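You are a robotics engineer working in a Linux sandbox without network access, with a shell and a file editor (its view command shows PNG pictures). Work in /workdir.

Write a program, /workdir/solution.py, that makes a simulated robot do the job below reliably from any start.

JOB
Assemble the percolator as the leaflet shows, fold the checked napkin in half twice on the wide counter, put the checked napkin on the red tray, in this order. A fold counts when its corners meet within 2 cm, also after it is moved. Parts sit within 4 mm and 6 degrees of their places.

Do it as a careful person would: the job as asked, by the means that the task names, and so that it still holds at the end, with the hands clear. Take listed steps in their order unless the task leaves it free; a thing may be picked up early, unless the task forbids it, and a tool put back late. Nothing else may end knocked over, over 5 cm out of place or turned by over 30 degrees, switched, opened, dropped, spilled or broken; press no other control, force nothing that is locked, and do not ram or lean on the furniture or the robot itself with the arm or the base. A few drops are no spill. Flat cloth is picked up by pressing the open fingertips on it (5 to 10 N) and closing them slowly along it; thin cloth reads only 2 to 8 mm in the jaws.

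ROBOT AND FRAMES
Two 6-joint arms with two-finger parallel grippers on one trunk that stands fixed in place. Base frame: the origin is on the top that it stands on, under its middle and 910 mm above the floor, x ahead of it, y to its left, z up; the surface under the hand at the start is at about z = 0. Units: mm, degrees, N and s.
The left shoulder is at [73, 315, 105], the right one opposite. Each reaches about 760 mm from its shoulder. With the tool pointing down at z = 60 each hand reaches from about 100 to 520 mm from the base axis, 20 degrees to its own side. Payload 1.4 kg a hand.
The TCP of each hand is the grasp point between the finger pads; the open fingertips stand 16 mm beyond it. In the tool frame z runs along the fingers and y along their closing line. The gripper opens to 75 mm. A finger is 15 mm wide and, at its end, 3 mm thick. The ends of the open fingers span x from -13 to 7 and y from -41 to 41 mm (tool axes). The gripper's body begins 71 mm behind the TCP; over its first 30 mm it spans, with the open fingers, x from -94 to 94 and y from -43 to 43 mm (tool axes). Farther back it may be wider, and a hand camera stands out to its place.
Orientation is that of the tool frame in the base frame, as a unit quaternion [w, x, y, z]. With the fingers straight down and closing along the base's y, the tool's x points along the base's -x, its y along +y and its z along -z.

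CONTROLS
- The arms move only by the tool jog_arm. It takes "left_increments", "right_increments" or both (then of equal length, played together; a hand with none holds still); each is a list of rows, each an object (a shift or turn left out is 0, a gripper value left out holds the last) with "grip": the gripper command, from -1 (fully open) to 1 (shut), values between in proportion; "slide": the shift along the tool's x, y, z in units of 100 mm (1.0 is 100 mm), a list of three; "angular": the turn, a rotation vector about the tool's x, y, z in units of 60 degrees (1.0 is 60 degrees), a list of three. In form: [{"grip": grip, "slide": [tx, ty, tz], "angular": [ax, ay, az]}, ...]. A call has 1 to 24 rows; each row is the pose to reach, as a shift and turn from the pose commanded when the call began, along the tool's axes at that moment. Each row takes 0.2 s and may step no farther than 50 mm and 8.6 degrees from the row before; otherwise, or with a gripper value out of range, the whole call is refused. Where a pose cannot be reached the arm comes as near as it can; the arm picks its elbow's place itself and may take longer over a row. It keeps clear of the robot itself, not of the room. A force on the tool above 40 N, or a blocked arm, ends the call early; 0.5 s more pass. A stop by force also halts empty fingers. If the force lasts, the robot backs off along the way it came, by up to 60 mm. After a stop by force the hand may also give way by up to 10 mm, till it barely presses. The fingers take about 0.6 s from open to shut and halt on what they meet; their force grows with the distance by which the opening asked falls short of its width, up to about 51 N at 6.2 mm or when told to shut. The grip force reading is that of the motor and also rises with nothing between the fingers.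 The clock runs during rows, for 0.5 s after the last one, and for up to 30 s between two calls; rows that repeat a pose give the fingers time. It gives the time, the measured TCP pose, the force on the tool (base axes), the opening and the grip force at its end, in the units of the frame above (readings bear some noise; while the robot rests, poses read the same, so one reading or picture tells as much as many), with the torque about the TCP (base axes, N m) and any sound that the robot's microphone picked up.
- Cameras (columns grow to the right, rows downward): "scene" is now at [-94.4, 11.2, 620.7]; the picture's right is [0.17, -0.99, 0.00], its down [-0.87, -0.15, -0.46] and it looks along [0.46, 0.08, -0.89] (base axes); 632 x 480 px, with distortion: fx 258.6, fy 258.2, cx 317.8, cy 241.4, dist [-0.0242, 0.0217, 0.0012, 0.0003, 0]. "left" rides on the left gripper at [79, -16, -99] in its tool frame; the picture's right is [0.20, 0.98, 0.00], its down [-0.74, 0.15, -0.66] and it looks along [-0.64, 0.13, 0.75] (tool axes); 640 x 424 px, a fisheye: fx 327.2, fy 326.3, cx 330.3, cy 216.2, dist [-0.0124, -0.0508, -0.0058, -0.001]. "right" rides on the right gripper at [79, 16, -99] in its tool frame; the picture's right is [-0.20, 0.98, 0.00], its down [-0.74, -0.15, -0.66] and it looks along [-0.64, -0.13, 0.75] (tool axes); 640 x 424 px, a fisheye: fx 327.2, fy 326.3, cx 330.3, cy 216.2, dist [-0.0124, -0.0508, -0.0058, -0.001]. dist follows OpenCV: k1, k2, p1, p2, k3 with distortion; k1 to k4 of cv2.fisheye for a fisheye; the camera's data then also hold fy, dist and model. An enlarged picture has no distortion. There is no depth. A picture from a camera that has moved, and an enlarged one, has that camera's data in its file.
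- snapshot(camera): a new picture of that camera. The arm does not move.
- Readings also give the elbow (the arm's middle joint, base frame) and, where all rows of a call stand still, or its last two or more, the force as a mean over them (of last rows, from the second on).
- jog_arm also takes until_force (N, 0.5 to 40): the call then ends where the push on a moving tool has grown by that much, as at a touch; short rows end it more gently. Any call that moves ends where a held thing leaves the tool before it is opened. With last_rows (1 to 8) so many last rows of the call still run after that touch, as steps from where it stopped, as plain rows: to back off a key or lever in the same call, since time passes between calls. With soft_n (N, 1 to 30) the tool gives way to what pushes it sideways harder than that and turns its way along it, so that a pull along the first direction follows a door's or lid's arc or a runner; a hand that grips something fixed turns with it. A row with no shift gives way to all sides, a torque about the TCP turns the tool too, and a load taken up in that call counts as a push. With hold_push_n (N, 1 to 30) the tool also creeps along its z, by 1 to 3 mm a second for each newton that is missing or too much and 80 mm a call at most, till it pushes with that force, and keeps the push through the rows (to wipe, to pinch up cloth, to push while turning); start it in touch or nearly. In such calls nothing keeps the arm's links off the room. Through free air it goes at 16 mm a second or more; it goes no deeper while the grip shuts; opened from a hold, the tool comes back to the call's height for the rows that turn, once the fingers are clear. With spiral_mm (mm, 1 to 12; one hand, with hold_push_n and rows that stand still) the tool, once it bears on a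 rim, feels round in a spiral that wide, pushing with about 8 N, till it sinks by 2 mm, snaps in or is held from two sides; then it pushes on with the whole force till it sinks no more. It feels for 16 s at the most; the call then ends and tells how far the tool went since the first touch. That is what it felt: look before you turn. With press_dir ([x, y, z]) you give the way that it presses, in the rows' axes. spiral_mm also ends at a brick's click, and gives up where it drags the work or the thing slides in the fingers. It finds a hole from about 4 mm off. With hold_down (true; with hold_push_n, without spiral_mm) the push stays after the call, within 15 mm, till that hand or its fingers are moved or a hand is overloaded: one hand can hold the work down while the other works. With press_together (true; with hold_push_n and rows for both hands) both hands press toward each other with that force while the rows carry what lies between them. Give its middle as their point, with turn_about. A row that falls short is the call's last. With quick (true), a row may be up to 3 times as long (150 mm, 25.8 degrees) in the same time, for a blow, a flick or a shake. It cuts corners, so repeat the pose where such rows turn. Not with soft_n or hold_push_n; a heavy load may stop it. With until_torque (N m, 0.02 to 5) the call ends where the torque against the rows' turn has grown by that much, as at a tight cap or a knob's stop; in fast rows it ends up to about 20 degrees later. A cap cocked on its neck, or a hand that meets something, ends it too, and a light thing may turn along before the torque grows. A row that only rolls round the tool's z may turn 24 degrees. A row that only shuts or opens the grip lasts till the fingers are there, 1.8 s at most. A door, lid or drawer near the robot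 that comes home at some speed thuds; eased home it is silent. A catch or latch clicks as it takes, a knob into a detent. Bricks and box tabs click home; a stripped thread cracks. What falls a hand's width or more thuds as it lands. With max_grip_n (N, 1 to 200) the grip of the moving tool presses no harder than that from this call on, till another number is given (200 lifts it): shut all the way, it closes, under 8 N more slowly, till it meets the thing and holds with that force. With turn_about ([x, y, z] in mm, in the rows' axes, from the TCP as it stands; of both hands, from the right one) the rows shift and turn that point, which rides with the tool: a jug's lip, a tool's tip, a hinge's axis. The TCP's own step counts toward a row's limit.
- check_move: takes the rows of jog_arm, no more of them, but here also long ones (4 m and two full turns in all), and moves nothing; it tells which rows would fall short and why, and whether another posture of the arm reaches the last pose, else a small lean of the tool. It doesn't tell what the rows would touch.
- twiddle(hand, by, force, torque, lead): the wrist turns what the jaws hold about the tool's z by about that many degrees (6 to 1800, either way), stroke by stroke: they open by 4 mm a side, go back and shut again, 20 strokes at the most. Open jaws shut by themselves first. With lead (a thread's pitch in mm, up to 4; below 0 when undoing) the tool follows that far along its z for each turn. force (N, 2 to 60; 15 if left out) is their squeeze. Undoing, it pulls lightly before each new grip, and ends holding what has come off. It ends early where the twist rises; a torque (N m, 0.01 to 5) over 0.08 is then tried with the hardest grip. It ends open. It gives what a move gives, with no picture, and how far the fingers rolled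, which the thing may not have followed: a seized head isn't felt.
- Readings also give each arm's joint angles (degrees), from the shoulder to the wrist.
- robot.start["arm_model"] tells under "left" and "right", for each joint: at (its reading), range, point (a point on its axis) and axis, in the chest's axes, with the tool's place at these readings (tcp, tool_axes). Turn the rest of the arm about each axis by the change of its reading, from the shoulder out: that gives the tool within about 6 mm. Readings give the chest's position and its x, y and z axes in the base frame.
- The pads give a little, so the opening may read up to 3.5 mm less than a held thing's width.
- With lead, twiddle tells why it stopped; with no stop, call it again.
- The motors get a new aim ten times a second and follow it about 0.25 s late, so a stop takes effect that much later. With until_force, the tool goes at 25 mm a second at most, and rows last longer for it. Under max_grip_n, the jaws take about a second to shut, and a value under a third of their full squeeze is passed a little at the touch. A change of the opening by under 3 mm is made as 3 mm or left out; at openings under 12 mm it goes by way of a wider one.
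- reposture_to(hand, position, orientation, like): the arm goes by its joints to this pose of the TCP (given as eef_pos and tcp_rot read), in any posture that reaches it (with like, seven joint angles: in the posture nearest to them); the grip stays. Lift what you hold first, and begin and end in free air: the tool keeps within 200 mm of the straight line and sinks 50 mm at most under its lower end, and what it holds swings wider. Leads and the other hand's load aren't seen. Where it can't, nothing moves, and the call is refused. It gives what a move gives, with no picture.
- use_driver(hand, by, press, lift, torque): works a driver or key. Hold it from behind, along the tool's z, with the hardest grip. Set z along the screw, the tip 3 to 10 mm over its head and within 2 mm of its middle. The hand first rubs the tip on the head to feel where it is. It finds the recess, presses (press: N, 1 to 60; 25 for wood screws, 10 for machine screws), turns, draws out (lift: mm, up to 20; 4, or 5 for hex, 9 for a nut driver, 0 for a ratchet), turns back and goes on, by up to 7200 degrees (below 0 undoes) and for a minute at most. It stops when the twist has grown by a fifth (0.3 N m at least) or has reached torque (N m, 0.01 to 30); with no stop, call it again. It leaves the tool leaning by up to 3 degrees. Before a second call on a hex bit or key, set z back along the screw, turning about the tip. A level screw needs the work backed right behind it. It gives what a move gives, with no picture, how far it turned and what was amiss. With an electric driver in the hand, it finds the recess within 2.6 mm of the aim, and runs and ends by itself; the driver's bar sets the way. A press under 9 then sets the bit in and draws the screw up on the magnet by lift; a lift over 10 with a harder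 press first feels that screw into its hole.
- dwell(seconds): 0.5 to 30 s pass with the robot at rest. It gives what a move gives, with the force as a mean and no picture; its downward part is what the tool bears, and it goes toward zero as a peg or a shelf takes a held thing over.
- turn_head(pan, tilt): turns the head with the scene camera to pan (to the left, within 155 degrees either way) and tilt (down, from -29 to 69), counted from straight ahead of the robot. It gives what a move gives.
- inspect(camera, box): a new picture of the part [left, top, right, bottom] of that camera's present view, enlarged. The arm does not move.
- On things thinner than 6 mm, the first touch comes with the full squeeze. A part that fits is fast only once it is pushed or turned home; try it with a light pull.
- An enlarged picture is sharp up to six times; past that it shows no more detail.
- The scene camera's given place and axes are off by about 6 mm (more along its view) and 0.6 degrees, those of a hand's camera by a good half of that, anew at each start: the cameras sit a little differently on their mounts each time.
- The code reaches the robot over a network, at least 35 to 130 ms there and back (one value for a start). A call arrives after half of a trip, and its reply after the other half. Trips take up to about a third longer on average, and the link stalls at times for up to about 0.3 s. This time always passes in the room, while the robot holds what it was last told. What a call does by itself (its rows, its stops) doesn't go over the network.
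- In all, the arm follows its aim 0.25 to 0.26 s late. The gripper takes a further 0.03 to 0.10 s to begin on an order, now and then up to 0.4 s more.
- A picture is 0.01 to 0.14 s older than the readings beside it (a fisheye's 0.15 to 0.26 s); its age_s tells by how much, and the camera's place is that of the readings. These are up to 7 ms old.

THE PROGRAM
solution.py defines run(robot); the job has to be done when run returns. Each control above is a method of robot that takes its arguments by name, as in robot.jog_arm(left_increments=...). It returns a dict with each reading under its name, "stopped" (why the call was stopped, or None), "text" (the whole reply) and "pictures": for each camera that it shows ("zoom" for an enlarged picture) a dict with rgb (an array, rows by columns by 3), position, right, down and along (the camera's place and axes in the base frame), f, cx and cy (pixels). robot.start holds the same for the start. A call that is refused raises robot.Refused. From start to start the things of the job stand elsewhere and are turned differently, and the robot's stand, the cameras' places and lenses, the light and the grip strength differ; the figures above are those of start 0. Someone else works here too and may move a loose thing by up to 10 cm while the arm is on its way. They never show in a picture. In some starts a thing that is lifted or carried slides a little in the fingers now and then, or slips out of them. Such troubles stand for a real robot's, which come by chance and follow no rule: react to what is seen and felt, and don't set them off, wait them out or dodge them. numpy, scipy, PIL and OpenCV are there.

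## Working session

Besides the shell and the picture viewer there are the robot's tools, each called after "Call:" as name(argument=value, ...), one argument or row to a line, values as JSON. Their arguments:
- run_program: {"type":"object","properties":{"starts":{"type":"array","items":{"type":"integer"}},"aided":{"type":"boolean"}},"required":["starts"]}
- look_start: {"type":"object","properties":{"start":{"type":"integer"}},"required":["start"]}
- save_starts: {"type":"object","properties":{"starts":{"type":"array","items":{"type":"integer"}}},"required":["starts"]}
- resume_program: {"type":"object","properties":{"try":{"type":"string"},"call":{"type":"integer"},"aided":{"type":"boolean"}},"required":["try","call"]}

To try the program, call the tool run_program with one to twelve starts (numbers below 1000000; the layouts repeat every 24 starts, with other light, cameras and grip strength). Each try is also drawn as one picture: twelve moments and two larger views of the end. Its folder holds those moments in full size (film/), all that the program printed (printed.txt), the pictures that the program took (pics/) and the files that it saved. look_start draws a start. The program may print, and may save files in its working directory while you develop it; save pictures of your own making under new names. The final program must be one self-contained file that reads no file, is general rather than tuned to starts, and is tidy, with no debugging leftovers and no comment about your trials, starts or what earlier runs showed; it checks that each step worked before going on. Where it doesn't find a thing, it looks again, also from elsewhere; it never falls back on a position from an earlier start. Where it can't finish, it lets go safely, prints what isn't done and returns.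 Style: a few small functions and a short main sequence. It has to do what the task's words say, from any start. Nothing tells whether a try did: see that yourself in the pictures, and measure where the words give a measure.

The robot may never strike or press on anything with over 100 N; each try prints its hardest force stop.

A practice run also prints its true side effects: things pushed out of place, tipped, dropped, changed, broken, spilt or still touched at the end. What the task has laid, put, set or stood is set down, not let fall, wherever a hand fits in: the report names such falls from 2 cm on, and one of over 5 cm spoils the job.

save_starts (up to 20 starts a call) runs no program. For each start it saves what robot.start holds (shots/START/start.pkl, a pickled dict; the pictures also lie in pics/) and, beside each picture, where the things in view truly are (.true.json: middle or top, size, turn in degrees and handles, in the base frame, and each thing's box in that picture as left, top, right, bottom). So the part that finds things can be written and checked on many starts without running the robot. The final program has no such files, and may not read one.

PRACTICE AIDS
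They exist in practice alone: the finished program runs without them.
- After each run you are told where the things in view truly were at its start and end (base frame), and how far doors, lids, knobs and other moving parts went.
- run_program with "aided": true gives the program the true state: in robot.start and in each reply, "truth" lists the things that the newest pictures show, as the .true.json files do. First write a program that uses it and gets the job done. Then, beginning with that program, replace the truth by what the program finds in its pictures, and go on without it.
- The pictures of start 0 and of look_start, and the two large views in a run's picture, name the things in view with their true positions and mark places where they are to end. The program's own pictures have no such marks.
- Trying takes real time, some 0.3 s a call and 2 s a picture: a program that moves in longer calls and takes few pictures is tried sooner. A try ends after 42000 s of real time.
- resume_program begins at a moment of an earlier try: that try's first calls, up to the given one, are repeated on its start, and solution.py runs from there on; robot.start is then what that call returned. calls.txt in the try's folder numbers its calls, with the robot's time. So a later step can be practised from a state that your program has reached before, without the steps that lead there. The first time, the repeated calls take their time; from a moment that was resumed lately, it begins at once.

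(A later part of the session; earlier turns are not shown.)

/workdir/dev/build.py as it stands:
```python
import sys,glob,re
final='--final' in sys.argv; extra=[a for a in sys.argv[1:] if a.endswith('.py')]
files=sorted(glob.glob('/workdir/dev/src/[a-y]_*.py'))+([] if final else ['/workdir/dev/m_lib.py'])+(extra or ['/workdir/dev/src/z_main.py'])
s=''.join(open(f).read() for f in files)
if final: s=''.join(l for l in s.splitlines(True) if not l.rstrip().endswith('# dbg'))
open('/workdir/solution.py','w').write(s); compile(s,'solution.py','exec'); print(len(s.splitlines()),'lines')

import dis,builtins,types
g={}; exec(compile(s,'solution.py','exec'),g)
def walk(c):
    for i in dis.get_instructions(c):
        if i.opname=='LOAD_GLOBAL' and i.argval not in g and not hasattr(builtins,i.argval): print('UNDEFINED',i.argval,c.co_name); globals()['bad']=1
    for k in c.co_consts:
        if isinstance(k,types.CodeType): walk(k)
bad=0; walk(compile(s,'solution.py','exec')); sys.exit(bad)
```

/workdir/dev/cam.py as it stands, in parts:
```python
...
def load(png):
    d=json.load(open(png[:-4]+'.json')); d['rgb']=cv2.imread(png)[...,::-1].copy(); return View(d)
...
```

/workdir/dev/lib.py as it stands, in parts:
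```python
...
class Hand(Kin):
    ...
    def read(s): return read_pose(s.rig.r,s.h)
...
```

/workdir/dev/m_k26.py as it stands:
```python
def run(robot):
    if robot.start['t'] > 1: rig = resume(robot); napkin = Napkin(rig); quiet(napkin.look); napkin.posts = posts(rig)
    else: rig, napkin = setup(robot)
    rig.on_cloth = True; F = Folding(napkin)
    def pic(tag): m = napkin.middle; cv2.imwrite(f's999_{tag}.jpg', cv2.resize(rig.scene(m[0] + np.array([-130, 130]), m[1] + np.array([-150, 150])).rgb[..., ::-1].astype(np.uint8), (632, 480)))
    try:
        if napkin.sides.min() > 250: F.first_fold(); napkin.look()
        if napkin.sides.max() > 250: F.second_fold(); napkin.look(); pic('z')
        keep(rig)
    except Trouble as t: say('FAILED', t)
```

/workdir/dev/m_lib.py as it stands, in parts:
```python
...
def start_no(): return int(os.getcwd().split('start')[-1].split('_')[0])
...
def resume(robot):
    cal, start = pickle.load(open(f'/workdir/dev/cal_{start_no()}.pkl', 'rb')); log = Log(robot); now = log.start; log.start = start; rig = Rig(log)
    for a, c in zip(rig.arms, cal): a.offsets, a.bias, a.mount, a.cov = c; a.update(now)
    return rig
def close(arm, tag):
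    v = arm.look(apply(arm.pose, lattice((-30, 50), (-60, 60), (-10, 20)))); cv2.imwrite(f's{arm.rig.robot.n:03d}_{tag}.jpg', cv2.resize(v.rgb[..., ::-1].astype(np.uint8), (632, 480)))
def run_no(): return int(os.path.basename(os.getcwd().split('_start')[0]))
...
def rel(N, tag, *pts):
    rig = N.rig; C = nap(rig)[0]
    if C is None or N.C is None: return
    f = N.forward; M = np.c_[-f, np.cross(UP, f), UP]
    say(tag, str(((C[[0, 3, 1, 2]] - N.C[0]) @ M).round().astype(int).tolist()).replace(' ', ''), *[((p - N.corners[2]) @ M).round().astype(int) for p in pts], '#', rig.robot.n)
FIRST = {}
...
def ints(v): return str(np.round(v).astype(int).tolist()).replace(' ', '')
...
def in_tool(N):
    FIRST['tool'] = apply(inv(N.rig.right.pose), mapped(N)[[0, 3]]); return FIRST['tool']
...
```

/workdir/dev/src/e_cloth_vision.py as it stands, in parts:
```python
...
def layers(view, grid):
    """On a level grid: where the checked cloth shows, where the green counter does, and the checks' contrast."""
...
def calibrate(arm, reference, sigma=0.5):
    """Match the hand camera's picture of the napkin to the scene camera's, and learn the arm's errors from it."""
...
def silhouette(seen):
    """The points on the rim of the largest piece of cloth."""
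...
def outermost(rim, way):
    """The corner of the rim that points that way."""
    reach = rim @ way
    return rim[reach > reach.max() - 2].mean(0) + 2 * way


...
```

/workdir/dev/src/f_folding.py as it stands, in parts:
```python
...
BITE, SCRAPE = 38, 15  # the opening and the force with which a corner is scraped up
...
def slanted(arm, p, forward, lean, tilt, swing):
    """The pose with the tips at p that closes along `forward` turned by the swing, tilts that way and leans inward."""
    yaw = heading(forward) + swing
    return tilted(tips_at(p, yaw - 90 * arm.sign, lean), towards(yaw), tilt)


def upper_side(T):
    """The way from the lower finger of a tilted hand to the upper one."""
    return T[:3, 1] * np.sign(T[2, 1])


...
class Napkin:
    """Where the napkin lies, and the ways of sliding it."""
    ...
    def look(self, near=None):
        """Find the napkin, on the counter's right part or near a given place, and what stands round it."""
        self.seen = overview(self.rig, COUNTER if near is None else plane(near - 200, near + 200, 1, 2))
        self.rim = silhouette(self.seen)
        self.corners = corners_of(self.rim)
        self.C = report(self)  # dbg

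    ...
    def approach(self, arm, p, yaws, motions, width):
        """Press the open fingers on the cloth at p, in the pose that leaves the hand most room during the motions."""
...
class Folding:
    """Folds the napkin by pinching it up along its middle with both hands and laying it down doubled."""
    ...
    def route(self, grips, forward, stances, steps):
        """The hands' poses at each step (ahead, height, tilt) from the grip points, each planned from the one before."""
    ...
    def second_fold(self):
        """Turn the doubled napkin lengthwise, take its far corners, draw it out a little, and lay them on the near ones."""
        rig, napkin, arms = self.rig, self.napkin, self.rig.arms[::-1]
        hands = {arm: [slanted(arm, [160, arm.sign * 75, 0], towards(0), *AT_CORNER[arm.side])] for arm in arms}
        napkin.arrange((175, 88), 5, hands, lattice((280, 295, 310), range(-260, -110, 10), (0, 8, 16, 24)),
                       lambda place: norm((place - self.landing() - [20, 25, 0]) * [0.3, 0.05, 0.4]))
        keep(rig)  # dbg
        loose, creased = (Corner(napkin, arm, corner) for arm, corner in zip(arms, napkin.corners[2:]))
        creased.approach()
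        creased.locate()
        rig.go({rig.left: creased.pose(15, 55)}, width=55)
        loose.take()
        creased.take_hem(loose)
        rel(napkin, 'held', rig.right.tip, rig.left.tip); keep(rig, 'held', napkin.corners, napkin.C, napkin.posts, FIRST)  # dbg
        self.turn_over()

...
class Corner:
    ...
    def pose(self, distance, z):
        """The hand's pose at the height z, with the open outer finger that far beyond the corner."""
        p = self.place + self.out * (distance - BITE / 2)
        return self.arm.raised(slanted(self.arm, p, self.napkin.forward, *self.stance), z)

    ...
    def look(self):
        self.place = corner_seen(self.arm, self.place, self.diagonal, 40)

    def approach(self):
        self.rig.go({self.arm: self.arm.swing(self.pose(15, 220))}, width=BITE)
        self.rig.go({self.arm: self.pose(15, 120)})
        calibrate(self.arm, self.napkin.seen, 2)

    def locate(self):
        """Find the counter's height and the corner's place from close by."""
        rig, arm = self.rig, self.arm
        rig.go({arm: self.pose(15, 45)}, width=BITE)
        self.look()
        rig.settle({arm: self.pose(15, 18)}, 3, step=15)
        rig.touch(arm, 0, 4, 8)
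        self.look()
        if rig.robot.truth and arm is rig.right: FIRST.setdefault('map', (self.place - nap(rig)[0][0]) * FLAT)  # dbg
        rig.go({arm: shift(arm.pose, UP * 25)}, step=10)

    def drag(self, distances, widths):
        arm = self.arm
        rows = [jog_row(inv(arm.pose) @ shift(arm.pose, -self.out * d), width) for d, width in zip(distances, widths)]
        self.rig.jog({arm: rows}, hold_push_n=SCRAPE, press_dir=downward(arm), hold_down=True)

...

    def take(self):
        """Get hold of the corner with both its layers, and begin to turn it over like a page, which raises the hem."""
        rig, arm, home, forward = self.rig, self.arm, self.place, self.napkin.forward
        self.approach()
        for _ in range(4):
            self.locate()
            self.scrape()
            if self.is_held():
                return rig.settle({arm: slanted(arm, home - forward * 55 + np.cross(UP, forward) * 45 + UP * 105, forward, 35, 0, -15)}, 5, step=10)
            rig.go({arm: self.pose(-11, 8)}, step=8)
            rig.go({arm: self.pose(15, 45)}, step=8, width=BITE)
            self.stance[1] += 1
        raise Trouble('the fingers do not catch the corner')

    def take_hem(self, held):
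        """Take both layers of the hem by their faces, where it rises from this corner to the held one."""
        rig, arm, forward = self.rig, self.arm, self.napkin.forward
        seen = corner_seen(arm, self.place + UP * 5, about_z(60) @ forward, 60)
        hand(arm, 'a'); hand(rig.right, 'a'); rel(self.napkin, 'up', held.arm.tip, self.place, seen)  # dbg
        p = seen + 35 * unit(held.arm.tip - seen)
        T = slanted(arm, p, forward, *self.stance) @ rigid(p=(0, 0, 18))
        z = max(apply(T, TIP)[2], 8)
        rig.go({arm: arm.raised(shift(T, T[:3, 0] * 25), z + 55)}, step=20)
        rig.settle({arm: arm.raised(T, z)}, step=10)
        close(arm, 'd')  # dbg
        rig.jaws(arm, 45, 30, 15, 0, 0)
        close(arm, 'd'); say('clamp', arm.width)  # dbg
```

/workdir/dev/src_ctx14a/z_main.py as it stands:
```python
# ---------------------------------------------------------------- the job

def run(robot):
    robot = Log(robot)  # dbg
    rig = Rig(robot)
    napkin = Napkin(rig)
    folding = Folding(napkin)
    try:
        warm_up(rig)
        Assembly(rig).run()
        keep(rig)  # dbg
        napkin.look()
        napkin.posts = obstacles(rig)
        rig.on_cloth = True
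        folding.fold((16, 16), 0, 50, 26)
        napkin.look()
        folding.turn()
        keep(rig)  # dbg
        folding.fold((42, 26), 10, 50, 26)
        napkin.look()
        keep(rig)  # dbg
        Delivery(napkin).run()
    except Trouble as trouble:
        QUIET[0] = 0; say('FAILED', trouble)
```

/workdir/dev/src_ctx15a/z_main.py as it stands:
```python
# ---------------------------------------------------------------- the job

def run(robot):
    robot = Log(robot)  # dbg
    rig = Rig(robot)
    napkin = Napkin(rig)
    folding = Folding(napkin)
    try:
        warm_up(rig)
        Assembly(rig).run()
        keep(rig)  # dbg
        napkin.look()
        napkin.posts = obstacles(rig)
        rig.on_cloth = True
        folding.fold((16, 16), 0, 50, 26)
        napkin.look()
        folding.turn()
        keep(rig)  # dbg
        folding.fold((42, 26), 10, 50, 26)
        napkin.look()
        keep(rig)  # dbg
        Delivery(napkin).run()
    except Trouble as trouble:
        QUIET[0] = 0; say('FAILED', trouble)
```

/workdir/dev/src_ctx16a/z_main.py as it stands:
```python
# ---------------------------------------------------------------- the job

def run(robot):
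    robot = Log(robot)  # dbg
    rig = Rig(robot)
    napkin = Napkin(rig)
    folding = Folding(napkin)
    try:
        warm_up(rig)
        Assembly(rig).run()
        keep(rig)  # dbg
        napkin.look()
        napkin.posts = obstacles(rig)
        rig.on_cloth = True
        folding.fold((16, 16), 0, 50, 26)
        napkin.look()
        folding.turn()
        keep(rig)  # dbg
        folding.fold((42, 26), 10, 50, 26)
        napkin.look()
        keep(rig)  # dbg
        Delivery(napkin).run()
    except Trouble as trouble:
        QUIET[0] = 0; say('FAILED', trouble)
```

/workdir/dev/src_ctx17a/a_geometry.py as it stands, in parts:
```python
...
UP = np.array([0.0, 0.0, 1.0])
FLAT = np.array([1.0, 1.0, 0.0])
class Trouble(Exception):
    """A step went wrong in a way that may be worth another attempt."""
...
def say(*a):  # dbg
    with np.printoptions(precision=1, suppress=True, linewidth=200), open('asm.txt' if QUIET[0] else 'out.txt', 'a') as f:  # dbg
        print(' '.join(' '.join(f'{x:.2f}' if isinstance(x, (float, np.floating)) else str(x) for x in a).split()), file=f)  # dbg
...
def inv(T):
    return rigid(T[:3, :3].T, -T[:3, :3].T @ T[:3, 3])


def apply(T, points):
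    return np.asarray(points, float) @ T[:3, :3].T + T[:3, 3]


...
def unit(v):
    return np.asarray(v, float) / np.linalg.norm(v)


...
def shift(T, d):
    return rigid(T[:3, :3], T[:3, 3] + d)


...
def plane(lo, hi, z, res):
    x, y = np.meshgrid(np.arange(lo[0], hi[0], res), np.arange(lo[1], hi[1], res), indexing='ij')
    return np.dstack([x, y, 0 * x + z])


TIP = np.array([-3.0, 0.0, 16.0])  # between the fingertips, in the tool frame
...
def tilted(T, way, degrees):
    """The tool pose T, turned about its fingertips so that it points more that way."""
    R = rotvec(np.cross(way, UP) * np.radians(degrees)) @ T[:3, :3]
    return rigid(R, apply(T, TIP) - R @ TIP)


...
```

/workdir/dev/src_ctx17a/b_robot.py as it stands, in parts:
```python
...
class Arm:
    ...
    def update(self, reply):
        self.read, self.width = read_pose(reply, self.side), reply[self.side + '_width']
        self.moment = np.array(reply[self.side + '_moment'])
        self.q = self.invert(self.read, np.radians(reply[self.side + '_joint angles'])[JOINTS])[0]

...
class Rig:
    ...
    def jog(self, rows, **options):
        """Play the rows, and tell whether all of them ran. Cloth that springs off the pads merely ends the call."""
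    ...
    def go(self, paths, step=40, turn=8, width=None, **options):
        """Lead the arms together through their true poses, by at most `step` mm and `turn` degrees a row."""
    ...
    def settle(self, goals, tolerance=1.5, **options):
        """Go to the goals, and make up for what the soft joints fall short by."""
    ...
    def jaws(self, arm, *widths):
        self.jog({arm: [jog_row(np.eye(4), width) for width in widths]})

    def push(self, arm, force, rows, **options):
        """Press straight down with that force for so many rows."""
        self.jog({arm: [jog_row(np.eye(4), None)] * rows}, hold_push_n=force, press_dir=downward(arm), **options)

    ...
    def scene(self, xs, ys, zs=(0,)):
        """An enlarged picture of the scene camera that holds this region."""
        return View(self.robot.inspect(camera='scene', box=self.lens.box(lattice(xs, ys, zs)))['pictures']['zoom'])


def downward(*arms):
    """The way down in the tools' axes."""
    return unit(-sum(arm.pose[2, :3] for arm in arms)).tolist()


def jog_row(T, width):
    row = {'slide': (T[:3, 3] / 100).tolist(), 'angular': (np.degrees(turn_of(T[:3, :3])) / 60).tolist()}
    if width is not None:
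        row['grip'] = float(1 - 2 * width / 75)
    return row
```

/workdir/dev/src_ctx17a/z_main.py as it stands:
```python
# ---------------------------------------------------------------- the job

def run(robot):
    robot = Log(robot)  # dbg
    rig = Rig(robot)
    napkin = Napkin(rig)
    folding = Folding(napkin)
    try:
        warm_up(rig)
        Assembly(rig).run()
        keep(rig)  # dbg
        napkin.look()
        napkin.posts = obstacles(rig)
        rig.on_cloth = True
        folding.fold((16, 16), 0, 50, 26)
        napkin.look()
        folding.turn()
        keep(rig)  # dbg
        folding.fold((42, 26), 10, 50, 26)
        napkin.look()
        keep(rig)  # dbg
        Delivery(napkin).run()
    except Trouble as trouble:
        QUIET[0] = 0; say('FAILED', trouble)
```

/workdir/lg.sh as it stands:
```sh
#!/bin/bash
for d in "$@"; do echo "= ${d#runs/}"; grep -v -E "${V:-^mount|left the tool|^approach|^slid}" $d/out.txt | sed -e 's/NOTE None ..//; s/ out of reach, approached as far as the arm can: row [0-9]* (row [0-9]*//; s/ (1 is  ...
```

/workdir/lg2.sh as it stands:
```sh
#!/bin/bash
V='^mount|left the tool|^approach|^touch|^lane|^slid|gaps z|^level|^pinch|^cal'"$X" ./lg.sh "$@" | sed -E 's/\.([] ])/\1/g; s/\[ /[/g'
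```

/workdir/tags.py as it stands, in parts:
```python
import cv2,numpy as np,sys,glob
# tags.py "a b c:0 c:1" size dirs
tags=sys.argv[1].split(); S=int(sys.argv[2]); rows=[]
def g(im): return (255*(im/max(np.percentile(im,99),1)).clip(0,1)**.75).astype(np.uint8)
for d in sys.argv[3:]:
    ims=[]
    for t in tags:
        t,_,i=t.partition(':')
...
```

```bash
cd /workdir; X='|^arr' ./lg2.sh runs/127*; grep -a touch runs/127*/out.txt | tail -1; python3 tags.py "b c a:0 a:1 d:0 d:1 R:0 R:3 R:6 R:7 L:3 z" 320 runs/127*
```

```text
= 127_start113
scrape [6, -6, -2, 9, -2, 20, 4] 1.00 13 [[-5,-39,40],[2,-2,10]]
right hand: the arm would meet the robot's body; short by 1.0 mm and 0.0 degrees)"]
scrape [6, -5, -2, 10, -2, 14, 5] 2.40 30 [[10,-2,2],[10,-1,-10]]
right hand: the arm would meet the robot's body; short by 2.0 mm and 0.0 degrees)"]
scrape [6, -4, 0, 7, 0, 14, 4] 1.80 -4 [[-4,-54,37],[8,-2,0]]
right hand: the arm would meet the robot's body; short by 1.0 mm and 0.0 degrees)"]
scrape [6, -3, 2, 5, 2, 14, 5] 1.80 2 [[-6,-43,32],[5,-1,0]]
FAILED the fingers do not catch the corner
touch right -0.01
```

View /workdir/pics/m.png

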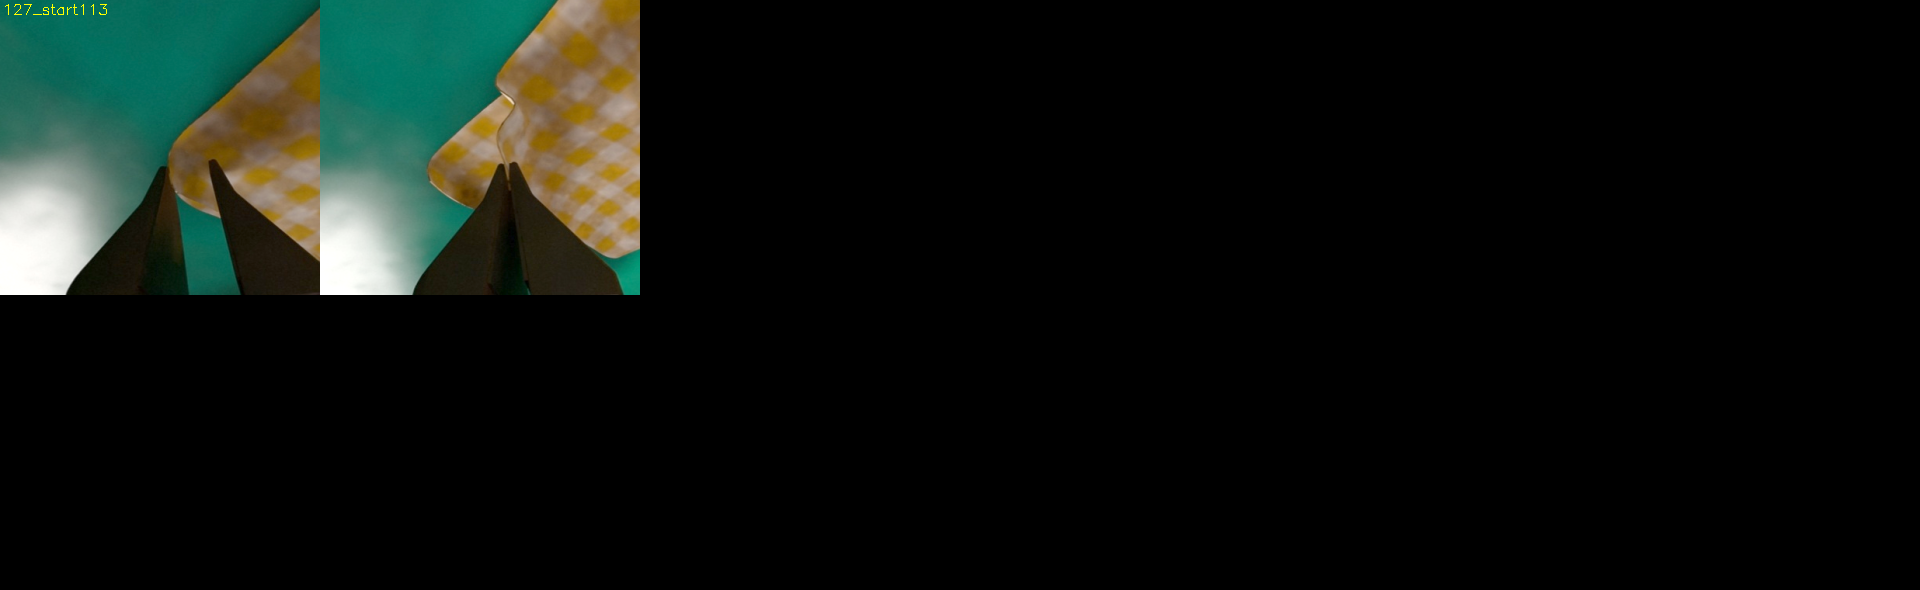

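```bash
cd /workdir; grep -a NOTE runs/127*/out.txt | head -1; python3 - <<'EOF'
import cv2,glob,numpy as np
fs=sorted(glob.glob('runs/127*/s*_b.jpg'))[:3]+sorted(glob.glob('runs/127*/s*_c.jpg'))[:3]
ims=[cv2.resize((255*(cv2.imread(f)[170:370,200:440]/180.).clip(0,1)**.6).astype(np.uint8),(480,400)) for f in fs]
cv2.imwrite('pics/m.png',np.vstack([np.hstack(ims[:3]),np.hstack(ims[3:])]))
EOF
```

```text
NOTE None ["right hand out of reach, approached as far as the arm can: row 2 (row 2: the arm would meet the robot's body; short by 1.0 mm and 0.0 degrees)"]
```

View /workdir/pics/m.png

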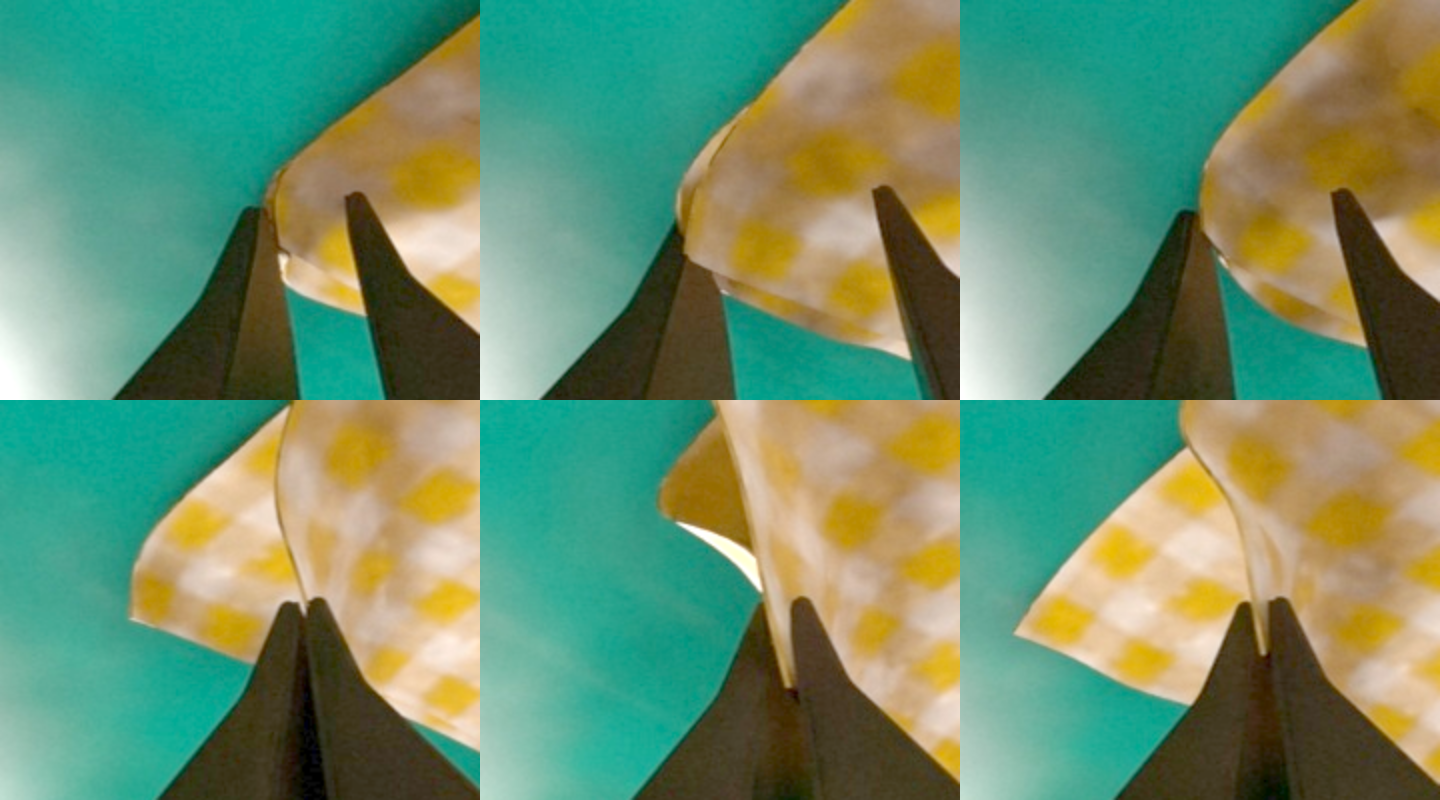

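```bash
cd /workdir; python3 - <<'EOF'
p='/workdir/dev/src/f_folding.py'; s=open(p).read()
a=s.index("    def drag(self"); b=s.index("    def take(self):")
s=s[:a]+'''    def drag(self, steps):
        """Draw the pressing hand inward through the steps (distance, tilt, opening)."""
        arm = self.arm
        rows = [jog_row(inv(arm.pose) @ tilted(shift(arm.pose, -self.out * d), self.out, tilt), width) for d, tilt, width in steps]
        self.rig.jog({arm: rows}, hold_push_n=SCRAPE, press_dir=downward(arm), hold_down=True)

    def scrape(self):
        """Sweep the corner into the jaws. The soft wrist, bent by the drag, keeps the outer finger under both layers."""
        rig, arm = self.rig, self.arm
        rig.settle({arm: self.pose(5, 8)}, step=10)
        rig.push(arm, SCRAPE, 6, hold_down=True)
        start = arm.tip
        tilt = lambda: round(self.slope); self.log = [round((start - self.place) @ self.out + BITE / 2), tilt()]  # dbg
        for _ in range(10):
            if (start - arm.tip) @ self.out < (3 if self.slope > -3.7 else 14):
                self.drag([(d, 0, None) for d in (3, 6, 9)])
        self.log += [tilt(), round((start - arm.tip) @ self.out)]  # dbg
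        for _ in range(4):
            if arm.width > 6:
                self.drag([(1.5 * i, -0.5 * i, width) for i, width in enumerate((*range(round(arm.width) - 4, 12, -4), 0), 1)])
                self.log += [(tilt(), round((start - arm.tip) @ self.out), round(arm.width))]  # dbg
        rig.jaws(arm, 0, 0)
        close(arm, 'b')  # dbg

    def is_held(self):
        """Lift the corner and look whether a layer has stayed behind."""
        rig, arm = self.rig, self.arm
        rig.go({arm: shift(arm.pose, UP * 35 + self.out * 20)}, step=10)
        self.place = self.home
        rig.go({arm: self.pose(-35, 50)}, step=10)
        rim = silhouette(layers(arm.look(), plane(self.place - 90, self.place + 90, 1, 1)))
        cleared = (self.place - outermost(rim, self.out)) @ self.out
        say('scrape', self.log, arm.width, round(cleared), ints(in_tool(self.napkin))); close(arm, 'c')  # dbg
        return arm.width > 0.5 and cleared > 32

'''+s[b:]
a=s.index("        rig, arm, home, forward = "); b=s.index("        raise Trouble('the fingers do not catch the corner')")
s=s[:a]+'''        rig, arm, forward = self.rig, self.arm, self.napkin.forward
        for _ in range(4):
            self.scrape()
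            if self.is_held():
                return rig.settle({arm: slanted(arm, self.home - forward * 55 + np.cross(UP, forward) * 45 + UP * 105, forward, 35, 0, -15)}, 5, step=10)
            rig.go({arm: self.pose(-11, 8)}, step=8)
            self.locate()
'''+s[b:]
s=s.replace('''        calibrate(self.arm, self.napkin.seen, 2)
''','''        calibrate(self.arm, self.napkin.seen, 2)
        self.locate()
        self.home = self.place
''').replace("        creased.locate()\n","").replace("        loose.take()\n","        loose.approach()\n        loose.take()\n")
s=s.replace("rig.go({arm: self.pose(15, 45)}, width=BITE)\n        self.look()","rig.go({arm: self.pose(15, 45)}, step=12, width=BITE)\n        self.look()")
open(p,'w').write(s)
EOF
python3 dev/build.py dev/m_k26.py
```

```text
1619 lines
```

Call:
resume_program(
  try="103_start113",
  call=122,
  aided=true,
)

```text
start 113: the program ran to its end; ended at 264 s after 92 calls; force stops 0; side effects: none; picture: runs/128_start113/film.png
truly, at the start (base frame, mm): percolator middle [354.0, 130.0, 58.0], turned -171.0 degrees; pump stem middle [406.0, 272.0, 56.0], turned -91.0 degrees; coil spring middle [351.0, 337.0, 12.0], turned -91.0 degrees; coffee strainer middle [414.0, 398.0, 22.0], turned -91.0 degrees; spreader disc middle [282.0, 400.0, 10.0], turned -91.0 degrees; percolator lid middle [288.0, 276.0, 24.0], turned -91.0 degrees; checked napkin middle [415.0, -180.0, 0.0], its own corners [[209.0, -39.0, 1.0], [275.0, -375.0, 1.0], [612.0, -316.0, 1.0], [545.0, 21.0, 1.0]], 100% lying open; wide counter top [400.0, 70.0, 0.0], turned -90.0 degrees; red tray top [347.0, 333.0, 4.0], turned -91.0 degrees; red tray middle [347.0, 333.0, 6.0], turned -91.0 degrees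; microwave door middle [481.0, -493.0, 144.0], turned to 0.0 degrees (shut 0.0, open 100.0); microwave time dial middle [236.0, -468.0, 149.0], turned to 0.0 degrees (shut 0.0, open 330.0); microwave stop button middle [258.0, -477.0, 47.0], slid to -0.0 (shut 0.0, open 2.0); microwave start button middle [214.0, -477.0, 47.0], slid to -0.0 (shut 0.0, open 2.0); percolator leaflet middle [708.0, 161.0, 133.0], turned -84.0 degrees; microwave turntable middle [472.0, -663.0, 49.0], turned to 0.0 degrees (shut 0.0, open 90.0)
truly, at the end (base frame, mm): percolator middle [354.0, 130.0, 58.0], turned -171.0 degrees; pump stem middle [406.0, 272.0, 56.0], turned -91.0 degrees; coil spring middle [351.0, 337.0, 12.0], turned -91.0 degrees; coffee strainer middle [414.0, 398.0, 22.0], turned -91.0 degrees; spreader disc middle [282.0, 400.0, 10.0], turned -91.0 degrees; percolator lid middle [288.0, 276.0, 24.0], turned -91.0 degrees; checked napkin middle [311.0, -150.0, 6.0], its own corners [[244.0, -232.0, 6.0], [259.0, -241.0, 1.0], [252.0, -239.0, 1.0], [231.0, -232.0, 1.0]], 27% lying open; wide counter top [400.0, 70.0, 0.0], turned -90.0 degrees; red tray top [347.0, 333.0, 4.0], turned -91.0 degrees; microwave time dial middle [236.0, -468.0, 149.0], turned to 0.0 degrees (shut 0.0, open 330.0); microwave door middle [481.0, -493.0, 144.0], turned to 0.0 degrees (shut 0.0, open 100.0); microwave stop button middle [258.0, -477.0, 47.0], slid to -0.0 (shut 0.0, open 2.0); red tray middle [347.0, 333.0, 6.0], turned -91.0 degrees; microwave start button middle [214.0, -477.0, 47.0], slid to -0.0 (shut 0.0, open 2.0); glass dish middle [425.0, -678.0, 296.0], turned 180.0 degrees
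truly, parts that move: microwave door turns from 0 (shut) to 100 (open) degrees: 0 at the start, 0 to 0 on the way, 0 at the end; microwave time dial turns from 0 (shut) to 330 (open) degrees: 0 at the start, 0 to 0 on the way, 0 at the end; microwave stop button slides from 0 (shut) to 2 (open) mm: -0 at the start, -0 to -0 on the way, -0 at the end; microwave start button slides from 0 (shut) to 2 (open) mm: -0 at the start, -0 to -0 on the way, -0 at the end; microwave turntable turns from 0 (shut) to 90 (open) degrees: 0 at the start, 0 to 0 on the way, 0 at the end; toaster browning dial turns from 0 (shut) to 250 (open) degrees: 100 at the start, 100 to 100 on the way, 100 at the end
```

```bash
cd /workdir; X='|^arr' ./lg2.sh runs/128*; grep -a touch runs/128*/out.txt | tail -1; python3 tags.py "b c a:0 a:1 d:0 d:1 R:0 R:3 R:6 R:7 L:3 z" 320 runs/128*
```

```text
= 128_start113
scrape [5, -7, -3, 9, (-6, 24, 4)] 1.40 47 [[-7,-2,16],[0,-2,10]]
up [[60,47,107],[64,38,107],[340,-4,0],[346,-1,1]] [57 47 107] [23 176 0] [17 160 5] # 39
clamp 2.10
held [[60,47,107],[64,38,107],[325,10,0],[331,14,1]] [57 47 107] [27 125 16] # 46
trk [517,-200,132] D [-8,6,13] N [267,-232] err [-3,-4] L [240,-65] 172 8
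trk [416,-208,131] D [-8,9,17] N [267,-232] err [-2,5] L [240,-65] 164 9
trk [368,-209,116] D [-6,10,18] N [267,-232] err [0,8] L [244,-57] 168 8
trk [333,-208,89] D [-5,11,19] N [267,-232] err [2,12] L [245,-56] 165 8
trk [313,-204,57] D [-5,13,19] N [267,-232] err [5,22] L [245,-57] 155 10
trk [303,-196,20] D [-5,11,18] N [270,-230] err [2,20] L [245,-57] 155 10
trk [293,-198,29] D [-11,3,11] N [261,-231] err [4,2] L [241,-60] 171 8
trk [276,-218,13] D [-10,2,11] N [258,-238] err [7,9] L [241,-60] 171 8
down [[201,26,18],[202,17,17],[211,2,0],[217,5,0]] [196 25 13] # 87
look [313 -149] 3 [169 164] gaps 18 12 14 7 29 22 [[-2,4],[12,-6],[5,-3],[-15,5]] z 40 # 91
touch right 13.10
```

View /workdir/pics/m.png

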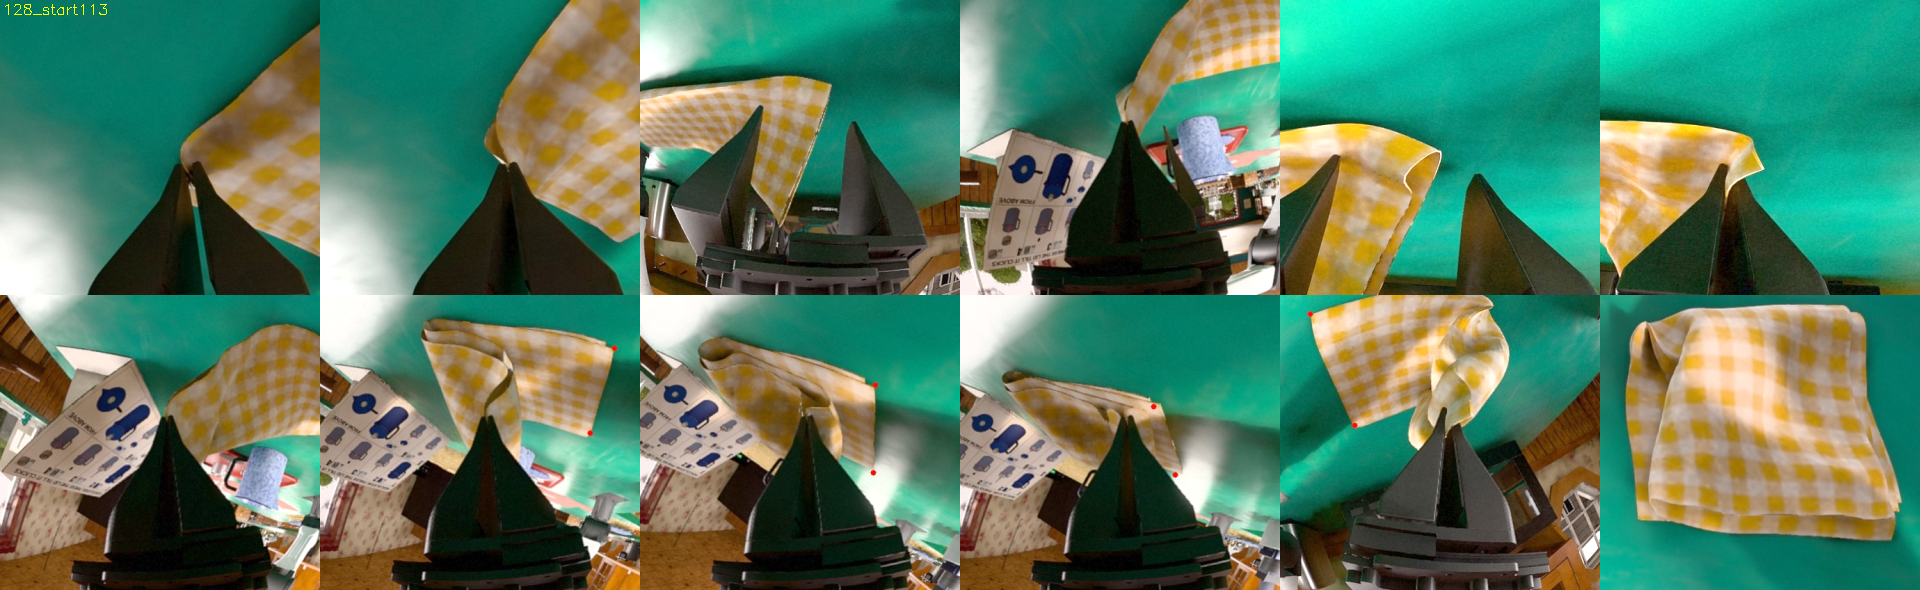

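```bash
cd /workdir
cp dev/cal_113.pkl dev/cal_113_down.pkl
cat > dev/m_k32.py <<'EOF'
def run(robot):
    rig = resume(robot); napkin = Napkin(rig); forward, napkin.corners, napkin.C, napkin.posts, first = pickle.load(open(f'/workdir/dev/down_{start_no()}.pkl', 'rb')); FIRST.update(first)
    rig.on_cloth = True; F = Folding(napkin); R, L = rig.right, rig.left; l = np.cross(UP, forward); stances = {R: (30, 0, 0), L: (15, 0, 0)}
    def st(tag): close(R, 'k'); rel(napkin, tag, R.tip)
    def pic(tag): m = napkin.middle; cv2.imwrite(f's999_{tag}.jpg', cv2.resize(rig.scene(m[0] + np.array([-130, 130]), m[1] + np.array([-150, 150])).rgb[..., ::-1].astype(np.uint8), (632, 480)))
    st('0')
    if run_no() % 2:
        opened = {arm: shift(arm.pose, 18 * upper_side(arm.pose)) for arm in rig.arms}
        rig.go(opened, step=8, width=38); st('open')
        clear = {arm: apply(T, TIP) - 25 * unit(T[:3, 2] * FLAT) for arm, T in opened.items()}
        for step in [(0, 10, 45), (-10, 30, 45), (25, 145, 45)]: rig.go(F.route(clear, forward, stances, [step]), step=15); st('s')
    else:
        rig.go({R: shift(R.pose, 8 * upper_side(R.pose))}, step=8, width=18); st('open')
        rig.go({R: shift(R.pose, -35 * l)}, step=15); st('side')
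        rig.go({L: shift(L.pose, 18 * upper_side(L.pose))}, step=8, width=38)
        rig.go({L: shift(L.pose, -30 * forward)}, step=15); st('left')
        rig.go(F.route({a: a.tip for a in rig.arms}, forward, stances, [(-10, 30, 45), (25, 145, 45)]), step=15)
    napkin.look(); pic('z')
EOF
python3 dev/build.py dev/m_k32.py; sed -n '207,211p' runs/128*/calls.txt | cut -c1-100
```

```text
1627 lines
207 254.7 s jog_arm
208 254.8 s snapshot
209 254.8 s snapshot
210 256.0 s jog_arm
211 261.3 s jog_arm
```

Call:
resume_program(
  try="128_start113",
  call=209,
  aided=true,
)

```text
start 113: the program ran to its end; ended at 266 s after 12 calls; force stops 0; side effects: none; picture: runs/129_start113/film.png
truly, at the start (base frame, mm): percolator middle [354.0, 130.0, 58.0], turned -171.0 degrees; pump stem middle [406.0, 272.0, 56.0], turned -91.0 degrees; coil spring middle [351.0, 337.0, 12.0], turned -91.0 degrees; coffee strainer middle [414.0, 398.0, 22.0], turned -91.0 degrees; spreader disc middle [282.0, 400.0, 10.0], turned -91.0 degrees; percolator lid middle [288.0, 276.0, 24.0], turned -91.0 degrees; checked napkin middle [415.0, -180.0, 0.0], its own corners [[209.0, -39.0, 1.0], [275.0, -375.0, 1.0], [612.0, -316.0, 1.0], [545.0, 21.0, 1.0]], 100% lying open; wide counter top [400.0, 70.0, 0.0], turned -90.0 degrees; red tray top [347.0, 333.0, 4.0], turned -91.0 degrees; red tray middle [347.0, 333.0, 6.0], turned -91.0 degrees; microwave door middle [481.0, -493.0, 144.0], turned to 0.0 degrees (shut 0.0, open 100.0); microwave time dial middle [236.0, -468.0, 149.0], turned to 0.0 degrees (shut 0.0, open 330.0); microwave stop button middle [258.0, -477.0, 47.0], slid to -0.0 (shut 0.0, open 2.0); microwave start button middle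 [214.0, -477.0, 47.0], slid to -0.0 (shut 0.0, open 2.0); percolator leaflet middle [708.0, 161.0, 133.0], turned -84.0 degrees; microwave turntable middle [472.0, -663.0, 49.0], turned to 0.0 degrees (shut 0.0, open 90.0)
truly, at the end (base frame, mm): percolator middle [354.0, 130.0, 58.0], turned -171.0 degrees; pump stem middle [406.0, 272.0, 56.0], turned -91.0 degrees; coil spring middle [351.0, 337.0, 12.0], turned -91.0 degrees; coffee strainer middle [414.0, 398.0, 22.0], turned -91.0 degrees; spreader disc middle [282.0, 400.0, 10.0], turned -91.0 degrees; percolator lid middle [288.0, 276.0, 24.0], turned -91.0 degrees; checked napkin middle [311.0, -150.0, 6.0], its own corners [[243.0, -232.0, 6.0], [259.0, -241.0, 1.0], [252.0, -239.0, 1.0], [230.0, -233.0, 1.0]], 27% lying open; wide counter top [400.0, 70.0, 0.0], turned -90.0 degrees; red tray top [347.0, 333.0, 4.0], turned -91.0 degrees; microwave time dial middle [236.0, -468.0, 149.0], turned to 0.0 degrees (shut 0.0, open 330.0); microwave door middle [481.0, -493.0, 144.0], turned to 0.0 degrees (shut 0.0, open 100.0); microwave stop button middle [258.0, -477.0, 47.0], slid to -0.0 (shut 0.0, open 2.0); red tray middle [347.0, 333.0, 6.0], turned -91.0 degrees; microwave start button middle [214.0, -477.0, 47.0], slid to -0.0 (shut 0.0, open 2.0); glass dish middle [425.0, -678.0, 296.0], turned 180.0 degrees
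truly, parts that move: microwave door turns from 0 (shut) to 100 (open) degrees: 0 at the start, 0 to 0 on the way, 0 at the end; microwave time dial turns from 0 (shut) to 330 (open) degrees: 0 at the start, 0 to 0 on the way, 0 at the end; microwave stop button slides from 0 (shut) to 2 (open) mm: -0 at the start, -0 to -0 on the way, -0 at the end; microwave start button slides from 0 (shut) to 2 (open) mm: -0 at the start, -0 to -0 on the way, -0 at the end; microwave turntable turns from 0 (shut) to 90 (open) degrees: 0 at the start, 0 to 0 on the way, 0 at the end
```

Call:
resume_program(
  try="128_start113",
  call=209,
  aided=true,
)

```text
start 113: the program ran to its end; ended at 267 s after 12 calls; force stops 0; side effects: none; picture: runs/130_start113/film.png
truly, at the start (base frame, mm): percolator middle [354.0, 130.0, 58.0], turned -171.0 degrees; pump stem middle [406.0, 272.0, 56.0], turned -91.0 degrees; coil spring middle [351.0, 337.0, 12.0], turned -91.0 degrees; coffee strainer middle [414.0, 398.0, 22.0], turned -91.0 degrees; spreader disc middle [282.0, 400.0, 10.0], turned -91.0 degrees; percolator lid middle [288.0, 276.0, 24.0], turned -91.0 degrees; checked napkin middle [415.0, -180.0, 0.0], its own corners [[209.0, -39.0, 1.0], [275.0, -375.0, 1.0], [612.0, -316.0, 1.0], [545.0, 21.0, 1.0]], 100% lying open; wide counter top [400.0, 70.0, 0.0], turned -90.0 degrees; red tray top [347.0, 333.0, 4.0], turned -91.0 degrees; red tray middle [347.0, 333.0, 6.0], turned -91.0 degrees; microwave door middle [481.0, -493.0, 144.0], turned to 0.0 degrees (shut 0.0, open 100.0); microwave time dial middle [236.0, -468.0, 149.0], turned to 0.0 degrees (shut 0.0, open 330.0); microwave stop button middle [258.0, -477.0, 47.0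], slid to -0.0 (shut 0.0, open 2.0); microwave start button middle [214.0, -477.0, 47.0], slid to -0.0 (shut 0.0, open 2.0); percolator leaflet middle [708.0, 161.0, 133.0], turned -84.0 degrees; microwave turntable middle [472.0, -663.0, 49.0], turned to 0.0 degrees (shut 0.0, open 90.0)
truly, at the end (base frame, mm): percolator middle [354.0, 130.0, 58.0], turned -171.0 degrees; pump stem middle [406.0, 272.0, 56.0], turned -91.0 degrees; coil spring middle [351.0, 337.0, 12.0], turned -91.0 degrees; coffee strainer middle [414.0, 398.0, 22.0], turned -91.0 degrees; spreader disc middle [282.0, 400.0, 10.0], turned -91.0 degrees; percolator lid middle [288.0, 276.0, 24.0], turned -91.0 degrees; checked napkin middle [310.0, -147.0, 6.0], its own corners [[237.0, -222.0, 6.0], [260.0, -241.0, 1.0], [253.0, -239.0, 2.0], [224.0, -220.0, 1.0]], 26% lying open; wide counter top [400.0, 70.0, 0.0], turned -90.0 degrees; red tray top [347.0, 333.0, 4.0], turned -91.0 degrees; microwave time dial middle [236.0, -468.0, 149.0], turned to 0.0 degrees (shut 0.0, open 330.0); microwave door middle [481.0, -493.0, 144.0], turned to 0.0 degrees (shut 0.0, open 100.0); microwave stop button middle [258.0, -477.0, 47.0], slid to -0.0 (shut 0.0, open 2.0); red tray middle [347.0, 333.0, 6.0], turned -91.0 degrees; microwave start button middle [214.0, -477.0, 47.0], slid to -0.0 (shut 0.0, open 2.0); glass dish middle [425.0, -678.0, 296.0], turned 180.0 degrees
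truly, parts that move: microwave door turns from 0 (shut) to 100 (open) degrees: 0 at the start, 0 to 0 on the way, 0 at the end; microwave time dial turns from 0 (shut) to 330 (open) degrees: 0 at the start, 0 to 0 on the way, 0 at the end; microwave stop button slides from 0 (shut) to 2 (open) mm: -0 at the start, -0 to -0 on the way, -0 at the end; microwave start button slides from 0 (shut) to 2 (open) mm: -0 at the start, -0 to -0 on the way, -0 at the end; microwave turntable turns from 0 (shut) to 90 (open) degrees: 0 at the start, 0 to 0 on the way, 0 at the end; toaster browning dial turns from 0 (shut) to 250 (open) degrees: 100 at the start, 100 to 100 on the way, 100 at the end
```

```bash
cd /workdir; X='|^arr' ./lg2.sh runs/129* runs/130*; python3 tags.py "k:0 k:1 k:2 k:3 z" 380 runs/129* runs/130*
```

```text
= 129_start113
0 [[201,26,18],[202,17,17],[211,2,0],[217,5,0]] [196 24 13] # 1
open [[208,7,23],[202,9,15],[211,2,-1],[217,5,0]] [180 18 17] # 3
s [[226,13,5],[239,14,0],[211,2,0],[218,5,0]] [198 3 37] # 5
look [312 -149] 3 [171 164] gaps 19 12 14 7 30 23 [[-3,4],[13,-5],[6,-3],[-16,4]] z 40 # 11
= 130_start113
0 [[201,26,18],[202,17,17],[211,2,0],[217,5,0]] [196 25 13] # 1
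open [[212,16,26],[209,17,22],[210,2,-1],[217,5,0]] [192 21 13] # 3
side [[228,21,6],[240,28,0],[210,2,0],[217,5,1]] [191 -18 13] # 5
left [[231,24,5],[244,27,0],[210,2,0],[217,5,1]] [191 -18 13] # 8
look [309 -144] 2 [170 156] gaps 30 24 14 7 42 35 [[-6,9],[16,-11],[9,-9],[-19,11]] z 39 # 11
```

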